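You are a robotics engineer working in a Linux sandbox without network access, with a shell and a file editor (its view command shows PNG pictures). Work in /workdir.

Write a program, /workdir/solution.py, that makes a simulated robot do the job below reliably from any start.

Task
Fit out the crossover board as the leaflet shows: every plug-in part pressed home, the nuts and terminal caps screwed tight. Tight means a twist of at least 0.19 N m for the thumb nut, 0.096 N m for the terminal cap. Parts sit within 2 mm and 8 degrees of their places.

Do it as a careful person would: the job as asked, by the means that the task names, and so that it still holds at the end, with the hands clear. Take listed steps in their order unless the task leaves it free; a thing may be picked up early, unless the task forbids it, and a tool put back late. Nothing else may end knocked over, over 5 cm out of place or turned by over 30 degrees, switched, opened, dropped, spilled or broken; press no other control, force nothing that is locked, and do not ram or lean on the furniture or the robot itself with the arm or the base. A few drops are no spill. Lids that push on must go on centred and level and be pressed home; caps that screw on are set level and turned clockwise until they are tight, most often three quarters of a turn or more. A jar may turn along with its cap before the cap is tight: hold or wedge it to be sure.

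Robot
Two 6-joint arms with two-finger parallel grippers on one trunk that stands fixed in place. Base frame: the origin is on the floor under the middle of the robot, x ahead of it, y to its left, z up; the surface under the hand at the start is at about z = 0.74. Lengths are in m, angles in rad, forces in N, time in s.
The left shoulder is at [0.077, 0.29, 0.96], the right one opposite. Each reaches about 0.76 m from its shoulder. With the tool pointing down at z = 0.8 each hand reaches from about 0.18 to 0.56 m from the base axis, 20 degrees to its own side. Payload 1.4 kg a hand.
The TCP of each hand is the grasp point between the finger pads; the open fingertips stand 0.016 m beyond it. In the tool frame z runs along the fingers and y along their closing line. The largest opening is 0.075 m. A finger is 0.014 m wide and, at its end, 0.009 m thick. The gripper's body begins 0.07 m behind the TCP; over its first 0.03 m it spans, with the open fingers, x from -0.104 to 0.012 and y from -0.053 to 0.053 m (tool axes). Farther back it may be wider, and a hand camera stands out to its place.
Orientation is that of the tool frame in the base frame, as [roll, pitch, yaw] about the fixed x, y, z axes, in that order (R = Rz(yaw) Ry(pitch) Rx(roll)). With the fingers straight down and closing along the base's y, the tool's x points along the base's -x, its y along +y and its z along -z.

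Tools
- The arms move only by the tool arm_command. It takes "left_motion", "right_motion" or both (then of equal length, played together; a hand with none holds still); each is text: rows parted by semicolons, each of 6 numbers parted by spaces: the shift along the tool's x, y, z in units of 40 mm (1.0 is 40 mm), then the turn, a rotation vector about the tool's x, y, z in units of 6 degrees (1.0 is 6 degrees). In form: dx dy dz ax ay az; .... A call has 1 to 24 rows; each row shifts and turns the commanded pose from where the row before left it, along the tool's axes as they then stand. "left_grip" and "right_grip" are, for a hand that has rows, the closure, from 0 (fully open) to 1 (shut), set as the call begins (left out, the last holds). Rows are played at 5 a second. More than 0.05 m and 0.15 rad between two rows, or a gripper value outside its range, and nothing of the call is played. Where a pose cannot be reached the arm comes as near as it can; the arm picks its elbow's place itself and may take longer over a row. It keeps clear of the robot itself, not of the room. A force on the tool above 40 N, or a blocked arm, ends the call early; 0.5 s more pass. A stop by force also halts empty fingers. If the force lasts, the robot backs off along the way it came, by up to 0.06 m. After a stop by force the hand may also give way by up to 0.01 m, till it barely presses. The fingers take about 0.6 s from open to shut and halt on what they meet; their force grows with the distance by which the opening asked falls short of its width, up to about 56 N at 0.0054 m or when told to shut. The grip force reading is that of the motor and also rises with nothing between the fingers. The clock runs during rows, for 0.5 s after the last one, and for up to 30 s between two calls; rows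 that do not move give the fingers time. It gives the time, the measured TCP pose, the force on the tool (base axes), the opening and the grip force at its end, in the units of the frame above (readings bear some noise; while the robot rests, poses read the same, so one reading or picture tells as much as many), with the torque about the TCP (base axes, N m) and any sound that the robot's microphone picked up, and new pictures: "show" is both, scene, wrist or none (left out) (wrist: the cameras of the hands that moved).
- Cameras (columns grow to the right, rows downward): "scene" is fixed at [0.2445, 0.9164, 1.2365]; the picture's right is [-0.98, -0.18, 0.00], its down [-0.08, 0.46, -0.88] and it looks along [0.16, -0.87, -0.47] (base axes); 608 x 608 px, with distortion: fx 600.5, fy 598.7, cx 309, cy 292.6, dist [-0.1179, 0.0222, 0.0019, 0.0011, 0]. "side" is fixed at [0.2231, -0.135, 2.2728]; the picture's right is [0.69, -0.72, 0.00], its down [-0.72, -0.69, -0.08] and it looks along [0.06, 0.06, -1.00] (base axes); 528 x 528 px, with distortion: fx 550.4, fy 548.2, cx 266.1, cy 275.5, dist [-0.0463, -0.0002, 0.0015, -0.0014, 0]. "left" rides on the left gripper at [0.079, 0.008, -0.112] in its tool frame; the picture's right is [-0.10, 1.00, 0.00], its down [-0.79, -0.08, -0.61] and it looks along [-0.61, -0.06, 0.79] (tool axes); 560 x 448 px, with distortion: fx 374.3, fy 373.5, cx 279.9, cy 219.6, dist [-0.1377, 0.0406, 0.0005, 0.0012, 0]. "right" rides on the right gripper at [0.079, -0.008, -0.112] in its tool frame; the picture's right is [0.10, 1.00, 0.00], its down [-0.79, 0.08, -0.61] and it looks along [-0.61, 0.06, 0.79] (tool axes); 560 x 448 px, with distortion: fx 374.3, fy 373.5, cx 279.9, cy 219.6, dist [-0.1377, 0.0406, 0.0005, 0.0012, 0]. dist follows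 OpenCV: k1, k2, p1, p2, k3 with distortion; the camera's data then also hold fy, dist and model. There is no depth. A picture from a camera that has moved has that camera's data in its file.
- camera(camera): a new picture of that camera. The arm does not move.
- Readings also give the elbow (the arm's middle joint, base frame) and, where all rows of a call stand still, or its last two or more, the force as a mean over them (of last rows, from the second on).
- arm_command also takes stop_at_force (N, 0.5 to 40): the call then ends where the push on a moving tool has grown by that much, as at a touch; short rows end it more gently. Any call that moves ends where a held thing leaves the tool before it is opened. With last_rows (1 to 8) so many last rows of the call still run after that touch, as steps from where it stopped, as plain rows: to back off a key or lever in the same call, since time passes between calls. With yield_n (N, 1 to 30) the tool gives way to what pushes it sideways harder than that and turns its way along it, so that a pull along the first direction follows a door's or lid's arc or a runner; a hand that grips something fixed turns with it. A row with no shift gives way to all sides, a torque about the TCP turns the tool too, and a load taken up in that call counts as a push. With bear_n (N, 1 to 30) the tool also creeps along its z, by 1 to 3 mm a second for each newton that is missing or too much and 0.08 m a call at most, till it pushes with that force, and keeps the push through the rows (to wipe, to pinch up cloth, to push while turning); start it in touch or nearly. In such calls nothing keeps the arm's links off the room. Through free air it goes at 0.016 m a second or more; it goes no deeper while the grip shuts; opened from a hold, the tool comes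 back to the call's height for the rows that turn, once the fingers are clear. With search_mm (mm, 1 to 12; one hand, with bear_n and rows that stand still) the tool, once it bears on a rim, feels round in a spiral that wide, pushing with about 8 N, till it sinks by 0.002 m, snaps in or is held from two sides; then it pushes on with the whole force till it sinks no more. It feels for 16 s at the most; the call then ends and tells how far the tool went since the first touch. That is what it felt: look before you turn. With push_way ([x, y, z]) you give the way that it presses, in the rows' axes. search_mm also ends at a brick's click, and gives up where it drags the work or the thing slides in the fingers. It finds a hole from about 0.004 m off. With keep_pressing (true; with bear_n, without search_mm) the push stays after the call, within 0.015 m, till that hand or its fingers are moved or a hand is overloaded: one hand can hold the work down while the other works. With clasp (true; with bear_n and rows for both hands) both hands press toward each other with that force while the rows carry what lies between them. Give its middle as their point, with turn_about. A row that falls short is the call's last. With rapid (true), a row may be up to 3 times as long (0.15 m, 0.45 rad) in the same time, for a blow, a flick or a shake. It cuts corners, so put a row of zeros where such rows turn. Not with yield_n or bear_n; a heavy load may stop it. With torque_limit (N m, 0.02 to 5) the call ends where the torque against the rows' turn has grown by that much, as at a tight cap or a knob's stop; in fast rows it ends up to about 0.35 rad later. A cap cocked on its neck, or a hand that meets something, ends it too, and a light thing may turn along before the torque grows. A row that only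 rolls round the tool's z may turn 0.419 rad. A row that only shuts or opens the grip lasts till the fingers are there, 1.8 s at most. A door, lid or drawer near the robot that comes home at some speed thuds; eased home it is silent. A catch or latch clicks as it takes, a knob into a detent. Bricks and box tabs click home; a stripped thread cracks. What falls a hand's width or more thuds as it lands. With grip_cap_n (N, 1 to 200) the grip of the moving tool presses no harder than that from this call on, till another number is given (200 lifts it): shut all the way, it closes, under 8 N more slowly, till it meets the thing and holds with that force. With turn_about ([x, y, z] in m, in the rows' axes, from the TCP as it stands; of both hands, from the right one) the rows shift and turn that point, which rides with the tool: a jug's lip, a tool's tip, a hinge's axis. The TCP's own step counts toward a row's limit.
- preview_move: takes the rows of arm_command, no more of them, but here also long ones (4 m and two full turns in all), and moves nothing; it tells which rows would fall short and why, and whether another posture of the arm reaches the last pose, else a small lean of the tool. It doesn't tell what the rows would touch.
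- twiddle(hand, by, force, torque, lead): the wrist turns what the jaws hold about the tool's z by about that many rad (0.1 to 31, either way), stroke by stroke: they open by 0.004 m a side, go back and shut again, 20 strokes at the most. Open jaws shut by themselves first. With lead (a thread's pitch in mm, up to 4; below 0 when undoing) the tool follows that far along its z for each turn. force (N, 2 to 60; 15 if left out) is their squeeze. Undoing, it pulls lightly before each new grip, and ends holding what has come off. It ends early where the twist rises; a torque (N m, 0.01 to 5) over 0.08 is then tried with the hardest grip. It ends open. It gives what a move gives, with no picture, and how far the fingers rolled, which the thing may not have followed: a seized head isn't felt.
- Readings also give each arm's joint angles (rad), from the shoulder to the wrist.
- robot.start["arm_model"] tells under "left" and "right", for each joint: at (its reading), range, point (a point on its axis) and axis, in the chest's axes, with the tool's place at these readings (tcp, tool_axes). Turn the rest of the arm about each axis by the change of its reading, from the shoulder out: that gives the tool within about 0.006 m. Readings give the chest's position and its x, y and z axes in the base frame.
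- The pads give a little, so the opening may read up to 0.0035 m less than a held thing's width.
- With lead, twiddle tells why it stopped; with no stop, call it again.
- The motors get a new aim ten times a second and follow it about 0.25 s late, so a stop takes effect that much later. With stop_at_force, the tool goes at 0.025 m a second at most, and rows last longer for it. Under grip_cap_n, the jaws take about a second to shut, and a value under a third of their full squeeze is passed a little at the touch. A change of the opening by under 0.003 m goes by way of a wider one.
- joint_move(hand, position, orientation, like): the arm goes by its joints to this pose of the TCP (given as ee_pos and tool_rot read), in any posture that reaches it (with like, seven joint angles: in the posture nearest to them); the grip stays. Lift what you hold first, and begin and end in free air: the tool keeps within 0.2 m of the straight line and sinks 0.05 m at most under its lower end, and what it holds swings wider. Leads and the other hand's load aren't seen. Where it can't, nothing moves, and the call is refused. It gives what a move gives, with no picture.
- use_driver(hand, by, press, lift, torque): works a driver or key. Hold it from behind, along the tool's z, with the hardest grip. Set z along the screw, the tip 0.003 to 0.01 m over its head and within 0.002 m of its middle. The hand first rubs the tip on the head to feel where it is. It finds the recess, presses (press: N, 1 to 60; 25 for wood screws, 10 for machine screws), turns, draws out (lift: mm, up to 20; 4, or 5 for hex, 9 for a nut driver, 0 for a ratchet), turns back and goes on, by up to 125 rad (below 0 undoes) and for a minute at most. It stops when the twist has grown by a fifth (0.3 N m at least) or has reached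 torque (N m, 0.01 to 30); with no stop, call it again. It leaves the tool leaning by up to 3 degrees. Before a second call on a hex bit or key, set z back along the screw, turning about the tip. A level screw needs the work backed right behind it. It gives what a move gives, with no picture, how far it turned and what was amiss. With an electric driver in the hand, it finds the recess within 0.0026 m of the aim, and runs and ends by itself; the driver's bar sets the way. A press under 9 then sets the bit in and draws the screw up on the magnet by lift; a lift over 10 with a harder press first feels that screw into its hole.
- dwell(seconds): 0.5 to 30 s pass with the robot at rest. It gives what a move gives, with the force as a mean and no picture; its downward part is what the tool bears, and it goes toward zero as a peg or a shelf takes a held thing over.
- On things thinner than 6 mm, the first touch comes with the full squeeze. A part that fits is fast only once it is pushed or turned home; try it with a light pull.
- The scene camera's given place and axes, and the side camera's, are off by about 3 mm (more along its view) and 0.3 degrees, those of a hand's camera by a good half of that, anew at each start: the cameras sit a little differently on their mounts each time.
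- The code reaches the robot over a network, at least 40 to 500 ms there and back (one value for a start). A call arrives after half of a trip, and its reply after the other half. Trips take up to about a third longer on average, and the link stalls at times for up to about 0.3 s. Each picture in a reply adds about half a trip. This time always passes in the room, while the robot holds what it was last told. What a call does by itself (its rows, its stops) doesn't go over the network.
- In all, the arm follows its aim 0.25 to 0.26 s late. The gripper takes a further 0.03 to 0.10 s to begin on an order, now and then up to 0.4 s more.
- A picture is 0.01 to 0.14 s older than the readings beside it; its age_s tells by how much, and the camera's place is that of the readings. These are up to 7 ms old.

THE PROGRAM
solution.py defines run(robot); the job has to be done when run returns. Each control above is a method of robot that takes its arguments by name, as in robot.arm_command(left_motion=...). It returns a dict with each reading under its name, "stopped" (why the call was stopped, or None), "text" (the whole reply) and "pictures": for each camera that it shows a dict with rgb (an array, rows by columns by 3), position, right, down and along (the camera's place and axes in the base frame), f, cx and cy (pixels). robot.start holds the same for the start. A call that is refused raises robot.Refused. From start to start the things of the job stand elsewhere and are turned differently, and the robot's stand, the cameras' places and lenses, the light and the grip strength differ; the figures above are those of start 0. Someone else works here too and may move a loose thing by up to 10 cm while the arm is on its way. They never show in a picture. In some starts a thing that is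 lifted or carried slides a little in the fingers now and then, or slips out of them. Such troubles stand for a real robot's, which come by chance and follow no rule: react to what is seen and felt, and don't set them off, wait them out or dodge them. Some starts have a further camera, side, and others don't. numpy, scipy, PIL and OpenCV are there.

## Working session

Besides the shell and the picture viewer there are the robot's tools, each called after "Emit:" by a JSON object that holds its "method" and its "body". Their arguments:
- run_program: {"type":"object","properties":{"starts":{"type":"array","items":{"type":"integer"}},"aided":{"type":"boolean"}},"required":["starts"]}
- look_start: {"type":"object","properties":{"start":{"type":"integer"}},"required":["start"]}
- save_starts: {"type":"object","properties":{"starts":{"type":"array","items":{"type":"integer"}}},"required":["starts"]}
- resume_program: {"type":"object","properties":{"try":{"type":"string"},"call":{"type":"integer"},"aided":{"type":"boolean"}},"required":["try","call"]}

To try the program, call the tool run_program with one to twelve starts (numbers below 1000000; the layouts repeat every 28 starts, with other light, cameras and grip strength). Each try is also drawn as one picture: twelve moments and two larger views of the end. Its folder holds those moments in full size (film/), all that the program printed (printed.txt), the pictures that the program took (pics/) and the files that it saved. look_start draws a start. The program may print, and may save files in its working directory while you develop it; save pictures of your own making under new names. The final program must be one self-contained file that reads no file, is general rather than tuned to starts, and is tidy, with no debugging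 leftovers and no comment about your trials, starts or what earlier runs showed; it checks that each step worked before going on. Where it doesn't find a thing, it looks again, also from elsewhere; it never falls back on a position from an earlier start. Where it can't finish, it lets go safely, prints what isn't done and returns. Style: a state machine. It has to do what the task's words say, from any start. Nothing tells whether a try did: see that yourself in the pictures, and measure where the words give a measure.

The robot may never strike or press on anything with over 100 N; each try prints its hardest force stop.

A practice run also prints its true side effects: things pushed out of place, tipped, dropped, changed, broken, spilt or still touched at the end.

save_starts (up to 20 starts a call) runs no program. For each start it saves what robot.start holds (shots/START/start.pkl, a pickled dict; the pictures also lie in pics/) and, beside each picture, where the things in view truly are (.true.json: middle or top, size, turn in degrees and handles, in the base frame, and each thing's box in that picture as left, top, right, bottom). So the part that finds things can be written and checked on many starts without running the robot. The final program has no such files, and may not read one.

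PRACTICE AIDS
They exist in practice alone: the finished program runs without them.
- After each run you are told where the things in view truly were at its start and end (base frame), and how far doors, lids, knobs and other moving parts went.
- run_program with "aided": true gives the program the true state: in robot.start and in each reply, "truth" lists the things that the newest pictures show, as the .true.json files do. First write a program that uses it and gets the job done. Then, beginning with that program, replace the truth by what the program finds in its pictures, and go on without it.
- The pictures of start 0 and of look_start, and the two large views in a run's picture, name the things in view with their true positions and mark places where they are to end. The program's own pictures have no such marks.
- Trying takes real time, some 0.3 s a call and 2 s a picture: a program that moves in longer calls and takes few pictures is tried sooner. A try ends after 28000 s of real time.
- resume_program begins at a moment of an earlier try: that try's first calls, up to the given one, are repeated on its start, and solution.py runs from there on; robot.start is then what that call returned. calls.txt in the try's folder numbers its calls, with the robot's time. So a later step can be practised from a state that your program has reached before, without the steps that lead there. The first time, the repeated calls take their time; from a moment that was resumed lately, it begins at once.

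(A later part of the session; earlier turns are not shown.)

```bash
cd /workdir; cat src/k_see.py src/l_work.py
```

```text
from j_grasp import *
from contextlib import suppress
from itertools import product


# ------------------------------------------------------------------- looking

BENCH = np.array([[TABLE_FRONT + 4, -560], [285, 580]])
LOOKALIKES = (CEMENT, LOAD)


class Looker(Planner):
    """Finds the board, the leaflet and the parts, and measures them."""

    def __init__(self, robot):
        super().__init__(robot)
        self.leaflet = self.last_seen = None
        self.spares, self.mistaken = [], []

    def find_leaflet(self, views, margin):
        """Take the leaflet for an obstacle, which reaches margin mm beyond what the views suggest."""
        picture = self.robot.start['pictures']['scene']
        low, high = np.array([(50, -340), (380, 340)])
        if self.leaflet is not None:
            low, high = np.maximum(low, self.leaflet[:2, 3] - 130), np.minimum(high, self.leaflet[:2, 3] + 130)
            points = apply(self.leaflet, leaflet_probes()[0][:, 0])
            views = sorted(views, key=lambda view: -view.sees(view.project(points)).sum())[:8]
        self.leaflet = search_leaflet([View(picture, self.calibration.arms['base'] @ camera_pose(picture))] + views, low, high)
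        self.backdrop = [BACK_OF_BENCH, Solid(self.leaflet @ shift([57, 0, 140]), [62 + margin / 4, 216 + margin, 165])]

    def seat_cameras(self):
        for arm in self.arms:
            view = self.view(arm, self.robot.start['pictures'][arm.side])
            seat, support, information = fit_seat(view, arm.side, arm.opening)
            if support > 0.4:
                self.calibration.seats[arm.side] = (seat, np.linalg.cholesky(information).T)
        self.calibration.fit()

    def lock_on(self, arm):
        """Search a view from high above for the board, and take it as the arm's first sighting."""
        calibration, views = self.calibration, []
        for _ in range(6):
            for joints in self.viewpoints(arm, np.zeros(3), (300, 350), (55, 85), views, (8, 16)):
                views.append(self.view(arm, self.picture(arm.side, self.go_alone(arm, joints))))
                view, fits = views[-1], []
                area = min(3 * calibration.doubt(arm.side, arm.joints), 130)
                for view.pose in search_board(view, area, np.array([-5, -2.5, 0, 2.5, 5]) * DEG)[:4]:
                    fits.append(track_board(view, FITTINGS, 8) or (None, None, 0))
                view.pose, information, good = max(fits, key=lambda fit: fit[2])[:3]
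                if good >= 40:
                    calibration.add(arm.side, arm.joints, arm.sense, view.pose, information)
                    calibration.fit(4)
                    return view
                view.pose = arm.pose @ arm.mount
        raise Trouble('the board is not to be found')

    def calibrate(self, arm, count):
        """Look at the board in the postures about which the least is known."""
        views = []
        for _ in range(count):
            target = np.array([0, self.random.uniform(-70, 70), 0])
            choices = self.viewpoints(arm, target, (190, 260), (50, 88), count=40)
            if choices:
                doubts = np.array([self.calibration.doubt(arm.side, joints) for joints in choices])
                with suppress(NoWay):
                    views.append(self.look_from(arm, choices[np.argmin(np.abs(doubts - 4))]))
        return views

    def find_board(self):
        self.seat_cameras()
        self.find_leaflet([], 80)
        views = []
        for arm in self.arms:
            views.append(self.lock_on(arm))
            self.find_leaflet(views, 60)
            views += self.calibrate(arm, 5)
        return views

    def nearer_arm(self, point):
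        return min(self.arms, key=lambda arm: norm(arm.foot[:3, 3] - point))

    def survey(self, area, views):
        """Add to the views until each spot of an area of the table has been seen from two sides."""
        spots = np.stack(np.meshgrid(*map(np.arange, area[0] + 5, area[1], (25, 25)), TABLE + 8), -1).reshape(-1, 3)
        spots = spots[gaps(np.c_[spots, np.zeros(len(spots))][:, None], self.backdrop) > 10]
        lens = {arm: self.view(arm, self.robot.start['pictures'][arm.side]) for arm in self.arms}

        def shows(view):
            return view.sees(view.project(spots)) & (norm(spots - view.eye) < 430) & (unit(view.eye - spots)[:, 2] > 0.68)

        wanted = np.maximum(2 - sum((shows(view) for view in views), np.zeros(len(spots))), 0)
        for _ in range(26):
            if np.sum(wanted ** 2) <= 0.015 * len(spots):
                break
            side = spots[np.argmax(wanted * (2000 + spots[:, 1])), 1]
            targets = self.random.choice(spots, 3, p=unit(wanted * np.exp((spots[:, 1] - side).clip(None, 0) / 120)) ** 2)
            options = []
            for target in targets:
                arm = self.nearer_arm(target)
                for joints in self.viewpoints(arm, target, (250, 340), (55, 88), aims=(0, 14), count=8):
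                    lens[arm].pose = self.calibration.camera(arm.side, joints)
                    fresh = min([norm(view.eye - lens[arm].eye) for view in views] + [80]) / 80
                    options.append((fresh * shows(lens[arm]) @ wanted ** 2, arm, joints))
            gain, arm, joints = max(options, key=lambda option: option[0], default=(0, None, None))
            if gain:
                with suppress(NoWay):
                    views.append(self.look_from(arm, joints))
                    wanted = np.maximum(wanted - shows(views[-1]), 0)
            else:
                wanted[norm(spots[:, None] - targets).min(1) < 40] = 0
        return views

    def take_stock(self, area, views):
        """Replace what is known of the loose parts in an area of the table by what the views show."""
        x, y = np.meshgrid(*map(np.arange, area[0], area[1], (3.0, 3.0)), indexing='ij')
        grid = np.stack([x, y, np.where((np.abs(x) < 95) & (np.abs(y) < 150), 8, -6)], -1)
        dots = np.concatenate([grid, 0 * grid[..., :1]], -1)[..., None, :]
        known = self.loose() + self.spares
        inside = [part for part in known if np.all((part.pose[:2, 3] > area[0] + 10) & (part.pose[:2, 3] < area[1] - 10))]
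        self.parts, self.spares = [part for part in self.parts if part not in known], []
        total, weights = colour_maps(views, grid, self.backdrop[1:] + self.things())
        total *= ((gaps(dots, self.backdrop[1:]) > 12) & (x > TABLE_FRONT + 8))[..., None]
        for colours, count in product((HUES, ('black', 'white'), ('grey',)), (2, 5)):
            total *= gaps(dots, self.things())[..., None] > 4
            kinds = [kind for kind in KINDS if kind.colour in colours and self.missing(kind)]
            spots = [(kind, *spot) for kind in kinds
                     for spot in colour_spots(kind, total, weights, grid, self.missing(kind) + (3 if colours is HUES else 5))]
            spots += [(part.kind, part.pose[:3, 3], 0.5) for part in inside if part.kind in kinds
                      and not any(kind is part.kind and norm((spot - part.pose[:3, 3])[:2]) < 6 for kind, spot, _ in spots)]
            found = [self.sight(*spot, views, count) for spot in spots]
            found += [part for part in known if part.kind in kinds and part not in inside + self.spares]
            for part in sorted(filter(None, found), key=lambda part: -part.score):
                if not self.is_taken(part):
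                    (self.parts if self.missing(part.kind) else self.spares).append(part)

    def loose(self):
        return [part for part in self.parts if not part.place and part.in_hand is None]

    def missing(self, kind):
        return max(sum(place.kind is kind for place in PLACES) - sum(part.kind is kind for part in self.parts), 0)

    def is_taken(self, part):
        """Whether something else is known to be where the part seems to lie."""
        middle, lying = part.pose[:3, 3], [each for each in self.parts if each.in_hand is None]
        core = place_balls(part.pose, part_balls(part.kind) * [0.55, 0.55, 0.55, 0])
        return (gaps(core, [each.solids[0] for each in lying if not each.rough]) < -1
                or any(norm(each.pose[:2, 3] - middle[:2]) < 16 for each in lying)
                or any(kind is part.kind and norm(spot - middle) < 12 for kind, spot in self.mistaken))

    def sight(self, kind, spot, clarity, views, count):
        """The part near the spot, if it is there, as the best two of the count nearest views show it."""
        ring, solids = spot + norm(kind.half) * np.array([EX, EY, -EX, -EY]), BOARD + RAILS + self.things()
        merits = [view.sees(view.project(ring)).mean() ** 2 * view.scale(spot) * unit(view.eye - spot)[2] ** 2 for view in views]
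        fits = []
        for view in [views[k] for k in np.argsort(merits)[::-1][:count] if merits[k] > 0.2]:
            pose, support = self.fit_resting(kind, [view], spot, 13 if kind.colour == 'grey' else 9, solids, 2)
            fits.append((support, likeness(kind, pose, [view], solids), pose, view))
        if not fits:
            return None
        fits = sorted(fits, key=lambda fit: -fit[0] - fit[1])[:2]
        support, colour = np.mean([fit[:2] for fit in fits], 0)
        part = Part(kind, max(fits, key=lambda fit: fit[0])[2], support + colour + clarity, support < 0.64)
        self.find_pins(part, [fit[3] for fit in fits], solids)
        return part if support > 0.3 and colour > 0.15 and support + colour > 0.62 else None

    @staticmethod
    def fit_resting(kind, views, spot, reach, solids, count):
        """The best fit to the views of a part that rests on the table, the board or a rail, and its support."""
        x, y = spot[:2]
        edge = gaps(np.array([[x, y, -1, 0]]), BOARD + RAILS)
        levels = [TABLE] * bool(edge > -0.5 or max(abs(x) - 90, abs(y) - 145) > 0) + [0] * bool(edge < reach)
        poses = np.concatenate([resting_poses(kind, x, y, level) for level in levels])
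        moves = square_grid(reach, 1.5, (-1.5, 1.5) if len(views) > 1 else (0,))
        scores = outline_scores(kind, views, poses, moves, solids)
        if not kind.pitch:
            scores *= 0.85 + 0.15 * poses[:, 2, 2:3]
        fits = [fit_part(kind, views, pose, spread_along(inv(pose), [5, 5, 2], [1, 1, 8]), solids, (4, 3, 2))[:2]
                for pose in best_few(poses, moves, scores, count)]
        return max(fits, key=lambda fit: fit[1])

    @staticmethod
    def fit_leaning(kind, views, spot, solids):
        """The best fit to the views of a part in any attitude, and its support."""
        poses, moves = leaning_poses(kind, spot), square_grid(10, 2, np.arange(-8, 15, 2))
        fits = [fit_part(kind, views, pose, spread_along(np.eye(4), [4] * 3, [10] * 3), solids, (6, 4, 3, 2))[:2]
                for pose in best_few(poses, moves, outline_scores(kind, views, poses, moves, solids, 1.0), 10)]
        corners = np.c_[body_edges(kind)[0][:, -1], np.zeros(len(body_edges(kind)[0]))]
        sunk = [-gaps(place_balls(pose, corners), [TABLE_TOP] + BOARD + RAILS) for pose, _ in fits]
        return max(((pose, support - 0.04 * max(depth - 2, 0)) for (pose, support), depth in zip(fits, sunk)), key=lambda fit: fit[1])

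    @staticmethod
    def find_pins(part, views, solids):
        """Turn the part's pose so that it has its pins where the views show them; a part without pins is taken top up."""
        variants = pin_variants(part.kind, part.pose)
        if part.kind.pitch:
            evidence = pin_evidence(part.kind, views, variants, solids)
            part.pose = variants[np.argmax(evidence)]
            rivals = variants[:, :3, 2] @ part.pose[:3, 2] < 0.5
            part.pins_known = evidence.max() > max(evidence[rivals].max() + 4, 1.5) and not part.kind.round
        elif part.pose[2, 2] < -0.5:
            part.pose = variants[-1]

    def measure(self, part, views, leaning):
        """Fit a loose part, or one that looks like it, to close views; tell whether they bear it out."""
        spot, fits = part.pose[:3, 3], []
        solids = BOARD + RAILS + [solid for solid in self.things(part) if solid.distance(spot) > 2]
        unfitted = [kind for kind in LOOKALIKES if any(place.kind is kind and not self.filled(place) for place in PLACES)]
        for kind in unfitted if part.kind in unfitted and not part.sure else [part.kind]:
            pose, support = self.fit_resting(kind, views, spot, 12, solids, 5)
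            if leaning:
                other, better = self.fit_leaning(kind, views, spot, solids)
                pose, support = (other, better) if better > support + 0.04 else (pose, support)
            fits.append((support, kind, pose))
        support, kind, pose = max(fits, key=lambda fit: fit[0] + 0.03 * (fit[1] is part.kind))
        colour = likeness(kind, pose, views, solids)
        if support < 0.42 or colour < (0.0 if kind in LOOKALIKES and support > 0.6 else 0.12 if kind is LOAD else 0.25):
            return False
        part.kind, part.pose, part.score, part.rough = kind, pose, support + colour + 1, support < 0.68 and not leaning
        part.sure = support > 0.68
        self.find_pins(part, views, solids)
        return True

    def filled(self, place):
        return next((part for part in self.parts if part.place is place), None)

    def look_closely(self, point, count, views=()):
        """The views, and count more of a point from other sides."""
        arm, views = self.nearer_arm(point), list(views)
        for _ in range(count):
            views += [self.look_from(arm, joints) for joints in self.viewpoints(arm, point, apart_from=views)]
        return views

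    def is_seated(self, part, views):
        """Whether the views bear out that a part is where it was put."""
        kind, solids = part.kind, BOARD + self.things(part)
        pose, support, _ = fit_part(kind, views, part.pose, spread_along(np.eye(4), [1, 1, 3], [1, 1, 2]), solids)
        off = (pose - part.pose)[:3, 3]
        coloured = kind.colour not in HUES or likeness(kind, pose, views, solids) > 0.15
        return support > 0.45 and norm(off[:2]) < 2 and abs(off[2]) < 2.5 and coloured

    def confirm(self, part, views):
        """Whether a part is where it was put, as the views or else fresh ones show."""
        return self.is_seated(part, views) or self.is_seated(part, self.look_closely(part.pose[:3, 3], 3))

    def inspect(self, part):
        """Look at a loose part from close by, and tell whether it is there."""
        views, there = [], False
        for count in (2, 1):
            views = self.look_closely(part.pose[:3, 3], count, views)
            there = bool(views) and self.measure(part, views, count == 1)
            propped = gaps(place_balls(part.pose, part_balls(part.kind)), BOARD + RAILS + self.things(part)) < 3
            if there and not (part.rough or propped):
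                break
        for other in self.parts:
            if there and other.rough and norm(other.pose[:3, 3] - part.pose[:3, 3]) < 70:
                self.measure(other, views, True)
        return there
from k_see import *


# ------------------------------------------------------------------ handling

FULL_GRIP, GENTLE_GRIP = 200, 20


class Handler(Looker):
    """Picks parts up, looks at them in the hand, passes them on and lays them aside."""

    @property
    def holder(self):
        return next((arm for arm in self.arms if arm.load), None)

    def check_hold(self, arm, view, shifts=(2, 0.4, 2), turns=(0.7, 4, 0.7)):
        """Measure with a hand's own camera how the part sits in its fingers; returns how well the view bears that out."""
        part = arm.load
        pose, support = refit(part.kind, view, arm.pose @ part.in_hand, spread_along(inv(part.in_hand), shifts, turns))
        if support > 0.35:
            part.in_hand = inv(arm.pose) @ pose
        return support

    def close_in(self, arm, tool):
        arm.clear_opening = arm.opening
        for back, speed in ((10, 0.4), (0, 0.15)):
            self.slide(arm, tool @ shift([0, 0, -back]), speed, hold=1)
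            if norm(self.settle(arm, tool @ shift([0, 0, -back]))) > 4.5:
                raise Trouble('the fingers have met something')

    def take(self, arm, part, widths, force=FULL_GRIP):
        """Shut the fingers on a part that is between the widths wide; it comes to lie in the middle between them."""
        self.grip(arm, 0, hold=1 if force == FULL_GRIP else 4, grip_cap_n=force)
        if not widths[0] - 4.5 < arm.opening < widths[1] + 1.5:
            raise Trouble(f'the fingers have missed the {part.kind.name}')
        part.in_hand = inv(arm.pose) @ part.pose
        part.in_hand[1, 3] = -(arm.opening + 1.5 - np.abs(part.in_hand[1, :3]) @ part.kind.size) / 2 * np.round(-part.in_hand[1, 2])
        for each in self.arms:
            each.load = part if each is arm else None

    def let_go(self, arm):
        part, arm.load = arm.load, None
        part.pose, part.in_hand = arm.pose @ part.in_hand, None
        arm.clear_opening = arm.opening + 2 * MARGINS[2] + 2

    def rise(self, arm):
        """How far a hand has to rise for its part to be clear of the things next to it."""
        balls = place_balls(arm.pose @ arm.load.in_hand, part_balls(arm.load.kind))
        middle = np.append(balls[:, :2].mean(0), balls[:, 2].min())
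        tops = [(solid.centre + solid.extent)[2] for solid in self.things() if solid.distance(middle) < 12]
        return max([30] + [top + 10 - middle[2] for top in tops])

    def withdraw(self, arm, **options):
        """Take a hand out of a tight spot: with a load it rises, without one it opens and backs off."""
        if not arm.load and arm.opening < arm.clear_opening - 1.5:
            self.play({arm: arm.joints[None]}, {arm: arm.clear_opening}, hold=1, grip_cap_n=FULL_GRIP)
        goal = shift([0, 0, self.rise(arm)]) @ arm.pose if arm.load else arm.pose @ shift([0, 0, -APPROACH + 5])
        path = np.clip(arm.solve(between(arm.pose, goal, 8)), JOINT_LOW, JOINT_HIGH)
        arm.clear_opening = None
        return self.follow({arm: path}, 0.3, hold=1, **options)

    def get_clear(self):
        """After a mishap, give up a part that has left the fingers, and take the hands out of tight spots."""
        self.call('dwell', seconds=0.6)
        for arm in self.arms:
            if arm.has_lost_load:
                self.parts.remove(arm.load)
                arm.load, self.last_seen = None, arm.pose[:3, 3]
        for arm in self.arms:
            if arm.clear_opening is not None:
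                self.withdraw(arm)

    def pick_up(self, arm, part, grasp):
        kind, grasps = part.kind, Grasps(part.kind, grasp[None])
        width, margin = grasps.width[0], self.margins(arm, part, grasps)[0][0]
        square = np.abs(grasp[2, 1]) < 0.02 and (kind.round or np.abs(grasp[:2, 1]).max() > 0.999)
        reply = self.go_alone(arm, arm.solve(part.pose @ grasp @ shift([0, 0, -APPROACH])), min(width + 2 * margin, OPEN))
        view, solids = self.look(arm, reply), BOARD + RAILS + self.things(part)
        pose, support = refit(kind, view, part.pose, spread_along(inv(part.pose), [2, 2, 0.7], [0.5, 0.5, 2]), solids)
        if support < 0.3 or norm((pose - part.pose)[:3, 3]) > 6 or (kind.colour in HUES and likeness(kind, pose, [view], solids) < 0.1):
            raise Trouble(f'the {kind.name} is not where it was')
        part.pose = pose
        self.close_in(arm, pose @ grasp)
        self.take(arm, part, (width, width) if square else (min(kind.size), width), FULL_GRIP if square else GENTLE_GRIP)
        view = self.look(arm, self.withdraw(arm, show='wrist'))
        return self.check_hold(arm, view) if square else self.check_hold(arm, view, (2, 2, 1), (2, 4, 8))

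    def meet(self, giver, stands, opening):
        """Take both arms to the first of the stands that they can get to; returns the reply."""
        taker = self.other(giver)
        for offer, wait in islice(stands, 6):
            with suppress(NoWay):
                return self.travel({giver: offer, taker: wait}, {taker: opening}, show='wrist')
        raise Trouble('the hands cannot meet')

    def watches(self, arm, sides, farthest):
        """Stands at which the other hand's camera looks at the held part from one of its sides."""
        viewer, draw = self.other(arm), lambda low, high: self.random.uniform(low, high, 400)
        tools = (self.random.choice(sides, 400) @ shift(draw(160, farthest)[:, None] * EZ) @ turn(0, np.pi)
                 @ turn(2, draw(-np.pi, np.pi)) @ turn(0, -draw(4, 16) * DEG) @ inv(viewer.mount))
        tools = tools[hands_gap(arm.load.in_hand @ tools, arm.opening, OPEN) > 23]
        if len(tools):
            for offer, watch in self.meetings(arm, inv(arm.load.in_hand), self.random.choice(tools, 6000), 0):
                if self.room_between(arm, offer, viewer, watch) > 22:
                    yield offer, watch

    def present(self, arm, used):
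        """Hold a part up to the other hand's camera so that its pins show, from a side not yet used; returns that view.

        The can is shown from nearly straight below, other parts from about their own level."""
        part, viewer = arm.load, self.other(arm)
        kind, grasp = part.kind, inv(part.in_hand)
        hand, body = Hand(grasp, arm.opening), Solid(np.eye(4), kind.half, kind.round)
        pins = np.vstack([pin_strokes(kind).reshape(-1, 3) * end for end in ((1,) if kind.round else (1, -1))])
        best, leeway = (165 * DEG, 15 * DEG) if kind is CAN else (90 * DEG, 53 * DEG)
        slants = self.random.uniform(-1, 1, 100)
        sides = turn(2, self.random.uniform(-np.pi, np.pi, 100)) @ turn(1, best + leeway * slants)
        merits = [np.mean(~hand.hides(160 * way, pins) & ~body.hides(160 * way, pins)) - 0.8 * abs(slant) * leeway
                  - np.mean(hand.hides(160 * way, part_balls(kind)[:, :3])) - 0.5 * sum(norm(way - side) < 0.6 * leeway for side in used)
                  for way, slant in zip(sides[:, :3, 2], slants)]
        stands = (stand for count in range(4, 64, 3) for stand in self.watches(arm, sides[np.argsort(merits)[-count:]], 196 + count))
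        return self.look(viewer, self.meet(arm, stands, OPEN))

    def showings(self, arm, count):
        """Views of a held part from several sides, each with the part's pose in it and its support; they also correct the hold."""
        part, used = arm.load, []
        for _ in range(count):
            view = self.present(arm, used)
            held = self.check_hold(arm, self.look(arm))
            pose, support = refit(part.kind, view, arm.pose @ part.in_hand, spread_along(inv(part.in_hand), [2.5] * 3, [1, 2 if held > 0.5 else 5, 1]))
            if held < 0.5 < support:
                part.in_hand = inv(arm.pose) @ pose
            used.append(unit(apply(inv(pose), view.eye)))
            yield view, pose, support

    def find_roll(self, arm):
        """Turn the can's pose in the hand so that it has its pins where two views of its bottom agree that they are."""
        part, angles, found = arm.load, np.arange(0, 180, 0.5) * DEG, []
        for view, pose, _ in self.showings(arm, 5):
            evidence = roll_evidence(view, pose, turn(2, angles))
            if evidence is None:
                part.in_hand, found = part.in_hand @ turn(0, np.pi), []
            elif evidence.max() > 0.15:
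                roll = angles[np.argmax(evidence)]
                near = [wrap(other - roll, np.pi) for other in found if abs(wrap(other - roll, np.pi)) < 4 * DEG]
                found.append(roll)
                if near:
                    part.in_hand = part.in_hand @ turn(2, roll + np.mean(near + [0]))
                    return
        raise Trouble('the pins of the can capacitor are not to be seen')

    def find_pins_end(self, arm):
        """Turn a box's pose in the hand so that it has its pins on the side where they are seen."""
        part, evidence = arm.load, 0
        variants = pin_variants(part.kind, np.eye(4))
        for view, pose, support in self.showings(arm, 3):
            evidence = evidence + support * pin_evidence(part.kind, [view], pose @ variants)
            if evidence.max() > max(np.sort(evidence)[-2] + 1.5, 1):
                break
        part.in_hand = part.in_hand @ variants[np.argmax(evidence)]

    def examine(self, arm):
        """Find out with both hands' cameras how the part sits in the fingers, and where it has its pins."""
        part = arm.load
        if part.kind is CAN:
            self.find_roll(arm)
        elif part.kind.pitch:
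            self.find_pins_end(arm)
        else:
            next(self.showings(arm, 1))
        part.pins_known = True

    def hand_over(self, giver, taken):
        """Pass a part on to the other hand's grasp taken, unless it has shifted so that the hands would touch."""
        taker, part = self.other(giver), giver.load
        width, before = Grasps(part.kind, taken[None]).width[0], part.in_hand
        stands = (stand for _ in range(10) for stand in self.meetings(giver, inv(before), taken))
        reply = self.meet(giver, stands, width + 2 * MARGINS[1])
        views = [self.look(arm, reply) for arm in (giver, taker)]
        self.check_hold(giver, views[0])
        if hands_apart(part.kind, inv(part.in_hand), Grasps(part.kind, taken[None]))[0] < 0.5:
            return
        part.pose, support = refit(part.kind, views[1], giver.pose @ part.in_hand, spread_along(np.eye(4), [1.5] * 3, [1] * 3))
        if support < 0.25:
            raise Trouble(f'the {part.kind.name} is not where it should be')
        self.close_in(taker, part.pose @ taken)
        self.take(taker, part, (width, width))
        giver.clear_opening, taker.clear_opening = giver.opening + 2 * MARGINS[2] + 2, None
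        self.grip(giver, giver.clear_opening, grip_cap_n=FULL_GRIP)
        reply = self.follow({arm: self.line(arm, arm.pose @ shift([0, 0, -25])) for arm in self.arms}, 0.3, show='wrist')
        giver.clear_opening = None
        self.check_hold(taker, self.look(taker, reply))
        part.pins_known &= not part.kind.round

    def lay_aside(self, arm, place):
        """Put the part on the open table, if that can be done, where it can be taken from to the place."""
        part = arm.load
        goal = (arm.pose[:3, 3] + place.pose[:3, 3]) / 2 if part.kind.pitch else place.pose[:3, 3]
        poses = list(islice(self.free_places(arm, part, goal), 12))
        if not poses:
            raise Trouble(f'there is no room for the {part.kind.name}')
        pose = next((pose for pose in poses if self.best_way(Part(part.kind, pose), place)), poses[0])
        reply = self.go_alone(arm, arm.solve(shift([0, 0, 28]) @ pose @ inv(part.in_hand)))
        self.check_hold(arm, self.look(arm, reply))
        arm.clear_opening = arm.opening
        self.slide(arm, shift([0, 0, 0.5]) @ pose @ inv(part.in_hand), 0.2, hold=1)
        self.press(arm, part.in_hand[:3, 3], [0, 0, -2], rows=2)
        self.let_go(arm)
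        self.withdraw(arm)
```

```bash
cd /workdir; cat src/m_fit.py src/n_main.py
```

```text
from l_work import *


# ------------------------------------------------------------------- fitting

LIGHT_GRIP = 10


def chance_to_enter(kind, guesses, spots, blur):
    """The chance that a part goes in at each of the spots, if the right one is each of the guesses (x, y and turn)."""
    off = np.abs(guesses - spots[..., None, :])
    miss = np.hypot(off[..., 0] + off[..., 2] * kind.pitch / 2, off[..., 1])
    return 0.45 - 0.45 * np.tanh((miss - (1.1 if kind.pitch else 1.5 if kind.torque else 2.2)) / blur)


class Fitter(Handler):
    """Plugs parts in, sets them on their studs and screws them down."""

    @staticmethod
    def offset(arm, pose):
        """Where the part in the hand is from a pose: x, y and turn, and its height."""
        off = untwist(inv(pose) @ arm.pose @ arm.load.in_hand)
        return off[[0, 1, 5]], off[2]

    def touch_down(self, arm, pose, spot, top, bottom):
        """Lower the part at a spot near the pose, from the height top until it rests or reaches the height bottom."""
        part = arm.load
        heights = np.concatenate([[top] * 2, np.arange(top, bottom, -2.0), [bottom]])
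        path = arm.solve(pose @ shift([[*spot[:2], z] for z in heights]) @ turn(2, spot[2]) @ inv(part.in_hand))
        aims = arm.aims(np.vstack([pace({arm: np.array([arm.joints, path[0]])}, 0.4)[arm], path]))
        strain = arm.strain(path[-1], part.in_hand[:3, 3], [0, 0, -1.5])
        self.play({arm: np.vstack([aims, aims[-1] + np.outer([0.5, 1], strain)])}, hold=2)

    @property
    def has_snapped(self):
        return self.sounds.count('snap') > self.sounds.count('pop')

    def press_home(self, arm, pose):
        """Press a plug-in part that rests on its socket, and tell whether it has snapped in."""
        point, rest = arm.load.in_hand[:3, 3], self.offset(arm, pose)[1]
        for force in (17, 26):
            self.press(arm, point, [0, 0, -force])
            if self.has_snapped or self.offset(arm, pose)[1] > rest - 0.2 * force - 2:
                break
        self.press(arm, point, [0, 0, -1])
        return self.has_snapped

    def slip_over(self, arm, place, pose):
        """Let a coil slide down its stud, with a wiggle where it sticks; tell whether it has taken the stud."""
        (spot, height), wiggles = self.offset(arm, pose), [3 * EX, -3 * EX, 3 * EY, -3 * EY]
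        while height > 2.5:
            self.touch_down(arm, pose, spot, height, max(height - 10, -1))
            before, (spot, height) = height, self.offset(arm, pose)
            if height > before - 2:
                if height > place.lift - 8 or not wiggles:
                    break
                spot += wiggles.pop()
        return height < 14

    def find_way_in(self, arm, place, pose):
        """Set the part down at the likeliest spots, one after the other, until it goes into its socket or onto its stud."""
        kind, lift, self.sounds = place.kind, place.lift, []
        turn_doubt = (2.5 if kind.round else 1.2) * DEG * bool(kind.pitch)
        guesses = np.clip(self.random.standard_t(4, (1500, 3)), -4, 4) * [1.1, 1.1, turn_doubt]
        weights, bias, spot, highest = np.ones(len(guesses)), np.zeros(3), np.zeros(3), -np.inf
        for _ in range(10):
            self.touch_down(arm, pose, spot + bias, lift + 7, lift - (2 if kind.pitch else 6))
            landed, height = self.offset(arm, pose)
            chances, highest = chance_to_enter(kind, guesses, landed, 0.5), max(highest, height)
            worth = chances @ weights > 0.2 * np.max(chance_to_enter(kind, guesses, guesses[:200], 1.0) @ weights)
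            if not kind.pitch:
                if height < lift - 3 and (kind.torque or self.slip_over(arm, place, pose)):
                    return
            elif arm.adrift or height < highest - 3:
                break
            elif worth and self.press_home(arm, pose):
                return
            if worth or not kind.pitch:
                weights *= 1 - chances
            bias = np.clip(bias + 0.5 * (spot - landed), [-4, -4, -4 * DEG], [4, 4, 4 * DEG])
            spot = guesses[np.argmax(chance_to_enter(kind, guesses, guesses[:200], 1.0) @ weights)]
        raise Trouble(f'the {kind.name} does not go in')

    def put_in(self, arm, place):
        """Take the part in the hand to its place; a nut or cap is given its first turn."""
        part, kind, before = arm.load, place.kind, arm.load.in_hand
        (cost,), (pose,), (span,) = self.fitting(arm, place, Grasps(kind, inv(before)[None]))
        if not np.isfinite(cost):
            raise Trouble(f'the {kind.name} cannot be fitted from this grasp')
        reply = self.go_alone(arm, arm.solve(shift([0, 0, place.lift + 15]) @ pose @ inv(before)))
        support = self.check_hold(arm, self.look(arm, reply), (1.5, 0.4, 1.5))
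        moved = untwist(inv(before) @ part.in_hand)
        if support < 0.35 or norm(moved[:3]) > 4 or norm(moved[3:]) > 8 * DEG:
            raise Trouble(f'the {kind.name} has moved in the fingers')
        arm.clear_opening = arm.opening
        self.find_way_in(arm, place, pose)
        height = self.offset(arm, pose)[1] * bool(kind.torque)
        if kind.torque:
            self.swing(arm, shift([0, 0, height]) @ pose, inv(part.in_hand), 0, -span, push=2, speed=1, torque_limit=0.1)
        self.press(arm, part.in_hand[:3, 3], [0, 0, 0])
        self.let_go(arm)
        part.pose, part.place, part.rough = shift([0, 0, height]) @ pose, place, False
        return self.look(arm, self.withdraw(arm, show='wrist'))

    def swing(self, arm, pose, grasp, start, end, push=0.0, wait=0, speed=1.8, **options):
        """Turn the hand round a part at the pose, after wait rows for the fingers; returns the reply."""
        rows = pace({arm: arm.solve(pose @ turn(2, np.linspace(start, end, 20)) @ grasp)}, speed)[arm]
        aims = arm.aims(rows) + arm.strain(rows, inv(grasp)[:3, 3], [0, 0, -push])
        return self.play({arm: np.vstack([arm.aim] * wait + [aims])}, hold=1, rapid=speed > 1, **options)

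    @staticmethod
    def swung(arm, pose, grasp):
        """How far the hand has turned clockwise from the pose."""
        now = inv(pose) @ arm.pose @ inv(grasp)
        return (0.5 - np.arctan2(now[1, 0], now[0, 0])) % (2 * np.pi) - 0.5

    def screw_down(self, part):
        """Turn a nut or cap that sits on its stud, stroke by stroke, until it is tight."""
        place, kind = part.place, part.kind
        grasps, options = head_grasps(kind), []
        for arm in self.arms:
            costs, poses, spans = self.fitting(arm, place, grasps)
            best = np.argmin(costs + grasps.cost)
            options.append((costs[best] + grasps.cost[best], arm, grasps.poses[best], poses[best], spans[best]))
        cost, arm, grasp, seat, span = min(options, key=lambda option: option[0])
        if not np.isfinite(cost):
            raise Trouble(f'the {kind.name} is out of reach')
        height, wide = part.pose[2, 3] - seat[2, 3], kind.size[0] + 2 * MARGINS[0]
        pose = shift([0, 0, height]) @ seat
        self.look(arm, self.go_alone(arm, arm.solve(pose @ grasp @ shift([0, 0, -APPROACH])), wide))
        self.close_in(arm, pose @ grasp)
        arm.trim = np.eye(4)
        torque = 1.6 * kind.torque + 0.1
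        for stroke in range(int((height + 3) / kind.lead * 2 * np.pi / span) + 3):
            reply = self.swing(arm, pose, grasp, 0, -span, push=1.5 * (stroke == 0), wait=4,
                               grips={arm: 0}, grip_cap_n=LIGHT_GRIP, torque_limit=0.1)
            if arm.opening < kind.size[0] - 5:
                raise Trouble(f'the {kind.name} is not on its stud')
            if reply['stopped'] or height < -1:
                if self.wrench(arm, pose, grasp, span, torque):
                    part.pose = place.pose
                    return self.look(arm, self.withdraw(arm, show='wrist'))
                torque = max(0.9 * torque, 1.4 * kind.torque)
            angle = self.swung(arm, pose, grasp)
            height -= kind.lead * angle / (2 * np.pi)
            part.pose = pose = shift([0, 0, max(height, 0)]) @ seat
            self.swing(arm, pose, grasp, -angle, 0, wait=2, grips={arm: wide})
        raise Trouble(f'the {kind.name} does not get tight')

    def wrench(self, arm, pose, grasp, span, torque):
        """Twist slowly with the full grip for as long as the stroke lasts; tell whether the part stands up to the torque."""
        self.grip(arm, 0, grip_cap_n=FULL_GRIP, hold=2)
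        angle, stopped = self.swung(arm, pose, grasp), False
        for _ in range(8):
            if angle > span - 10 * DEG:
                break
            stops = self.swing(arm, pose, grasp, -angle, -min(angle + 40 * DEG, span), speed=0.25, torque_limit=torque)['stopped']
            before, angle = angle, self.swung(arm, pose, grasp)
            if stopped and stops and angle - before < 6 * DEG:
                return True
            stopped = bool(stops)
        return False
from m_fit import *
from collections import Counter
from enum import Enum, auto


# --------------------------------------------------------- the state machine

class State(Enum):
    FIND_BOARD = auto()
    SURVEY = auto()
    CHOOSE = auto()
    LOCATE = auto()
    SEARCH = auto()
    PICK = auto()
    EXAMINE = auto()
    DECIDE = auto()
    SET_DOWN = auto()
    FIT = auto()
    TIGHTEN = auto()
    RECOVER = auto()
    REVIEW = auto()
    FINISH = auto()
    END = auto()


MOST_FAILURES = 12


class Job:
    """Fits out the board place by place. Each state is a method of the same name that returns the next state."""

    def __init__(self, robot):
        self.rig = Fitter(robot)
        self.done, self.failures = set(), Counter()
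        self.views, self.surveyed = [], False
        self.place = self.part = None
        self.passes = self.reviews = 0

    def run(self):
        state = State.FIND_BOARD
        while state is not State.END:
            state = self.step(state)

    def step(self, state):
        try:
            return getattr(self, state.name.lower())()
        except Trouble as trouble:
            print(f'{state.name}: {trouble}')
            self.failures[self.place] += 1
            if self.part:
                self.part.failures += 1
            return State.RECOVER if self.failures[self.place] < MOST_FAILURES + 4 else State.FINISH

    def find_board(self):
        self.views = self.rig.find_board()
        return State.SURVEY

    def survey(self):
        rig = self.rig
        rig.survey(BENCH, self.views)
        rig.find_leaflet(self.views, 0)
        rig.take_stock(BENCH, self.views)
        self.views, self.surveyed = [], True
        return State.CHOOSE

    def choose(self):
        """Go on with the first open place in the leaflet's order; a nut needs its coil."""
        self.part = None
        for self.place in PLACES:
            below = [place for place in PLACES if (place.x, place.y) == (self.place.x, self.place.y) and place.z < self.place.z]
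            if self.place not in self.done and self.failures[self.place] < MOST_FAILURES and self.done.issuperset(below):
                return State.TIGHTEN if self.rig.filled(self.place) else State.LOCATE
        self.place = None
        return State.REVIEW

    def locate(self):
        rig, kind = self.rig, self.place.kind
        parts = [part for part in rig.loose() if part.kind is kind or (kind in LOOKALIKES and part.kind in LOOKALIKES and not part.sure)]
        if not parts:
            return State.SEARCH
        self.part = part = min(parts, key=lambda part: (part.kind is not kind, part.failures, -part.score))
        if not rig.inspect(part):
            rig.parts.remove(part)
            rig.mistaken.append((part.kind, part.pose[:3, 3]))
            rig.last_seen = part.pose[:3, 3]
            return State.SEARCH
        if part.kind is not kind:
            part.sure = True
            return State.LOCATE
        off = (part.pose - self.place.pose)[:3, 3]
        if norm(off[:2]) > 2 or part.pose[2, 2] < 0.99 or off[2] > (self.place.lift - 2 if kind.torque else 2):
            return State.PICK
        part.place, part.rough = self.place, False
        if not kind.torque:
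            self.done.add(self.place)
        return State.CHOOSE

    def search(self):
        """Look around where a part was last seen, or else over the whole bench."""
        rig, area = self.rig, BENCH
        if rig.last_seen is None:
            rig.mistaken.clear()
        else:
            area = np.clip(rig.last_seen[:2] + [[-140], [140]], *BENCH)
        self.failures[self.place] += 1 if rig.last_seen is not None else 2
        rig.last_seen = None
        rig.take_stock(area, rig.survey(area, []))
        return State.CHOOSE

    def pick(self):
        """Take the part up; if it cannot be reached, move the nearest one away."""
        rig, self.passes = self.rig, 0
        way = rig.best_way(self.part, self.place)
        start = way[0] if way else rig.best_shift(self.part)
        if start is None:
            middle = self.part.pose[:3, 3]
            others = [part for part in rig.loose() if part is not self.part and norm(part.pose[:3, 3] - middle) < 90]
            self.part = min(others, key=lambda part: norm(part.pose[:3, 3] - middle) + 30 * part.failures, default=None)
            start = self.part and rig.inspect(self.part) and rig.best_shift(self.part)
        if not start:
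            raise Trouble(f'the {self.place.kind.name} cannot be reached')
        support = rig.pick_up(start[0], self.part, start[1])
        if not way:
            return State.SET_DOWN
        return State.EXAMINE if support < 0.45 or (self.part.kind.pitch and not self.part.pins_known) else State.DECIDE

    def examine(self):
        self.rig.examine(self.rig.holder)
        return State.DECIDE

    def decide(self):
        """Fit the part from the present grasp if that will do; else pass it to the other hand, or lay it aside."""
        rig, arm, part = self.rig, self.rig.holder, self.part
        most = max(4 - self.passes, 0) if part.kind.pitch or not part.upright else 0
        way = rig.plan_way(self.place, {arm: Grasps(part.kind, inv(part.in_hand)[None])}, min(most, 3))[0]
        if way is None:
            return State.SET_DOWN
        if len(way) == 1:
            return State.EXAMINE if part.kind is CAN and not part.pins_known else State.FIT
        self.passes += 1
        rig.hand_over(arm, way[1][1])
        return State.DECIDE

    def set_down(self):
        self.failures[self.place] += 1
        self.rig.lay_aside(self.rig.holder, self.place)
        return State.CHOOSE

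    def fit(self):
        self.check(self.rig.put_in(self.rig.holder, self.place))
        if not self.place.kind.torque:
            self.done.add(self.place)
        return State.CHOOSE

    def tighten(self):
        self.part = part = self.rig.filled(self.place)
        if self.failures[self.place]:
            self.check(*self.rig.look_closely(part.pose[:3, 3], 2))
        self.check(self.rig.screw_down(part))
        self.done.add(self.place)
        return State.CHOOSE

    def check(self, *views):
        if not self.rig.confirm(self.part, views):
            self.reopen(self.part)
            raise Trouble(f'the {self.part.kind.name} does not sit as it should')

    def recover(self):
        """Get the hands clear, and find out what they still hold."""
        rig = self.rig
        rig.get_clear()
        if not self.surveyed:
            return State.SURVEY if self.views else State.FIND_BOARD
        if not rig.holder:
            return State.CHOOSE if rig.last_seen is None else State.SEARCH
        return State.SET_DOWN if self.part.kind is not self.place.kind or self.part.failures % 4 == 0 else State.EXAMINE

    def review(self):
        """Look the board over, and give each place that is still open another chance."""
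        rig, self.reviews = self.rig, self.reviews + 1
        if self.reviews > 2:
            return State.FINISH
        for y in (100, 0, -100):
            views = rig.look_closely(np.array([0, y, 15]), 2)
            for part in [part for part in rig.parts if part.place in self.done and abs(np.clip(part.place.y, -100, 100) - y) <= 50]:
                if not rig.confirm(part, views):
                    print(f'REVIEW: the {part.kind.name} is not in its place')
                    self.reopen(part)
        self.failures.clear()
        return State.FINISH if self.done.issuperset(PLACES) else State.CHOOSE

    def reopen(self, part):
        self.done.discard(part.place)
        part.place, part.rough = None, True

    def finish(self):
        """Lay down what is still held, park the arms and tell what is not done."""
        rig = self.rig
        for _ in range(3):
            try:
                rig.get_clear()
                if rig.holder:
                    rig.lay_aside(rig.holder, self.place)
                rig.travel({arm: PARKED[arm.side] for arm in rig.arms})
                break
            except Trouble as trouble:
                print(f'FINISH: {trouble}')
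        for place in PLACES:
            if place not in self.done:
                print(f'Not done: the {place.kind.name} at x = {place.x} mm, y = {place.y} mm on the board')
        return State.END


def run(robot):
    Job(robot).run()
```

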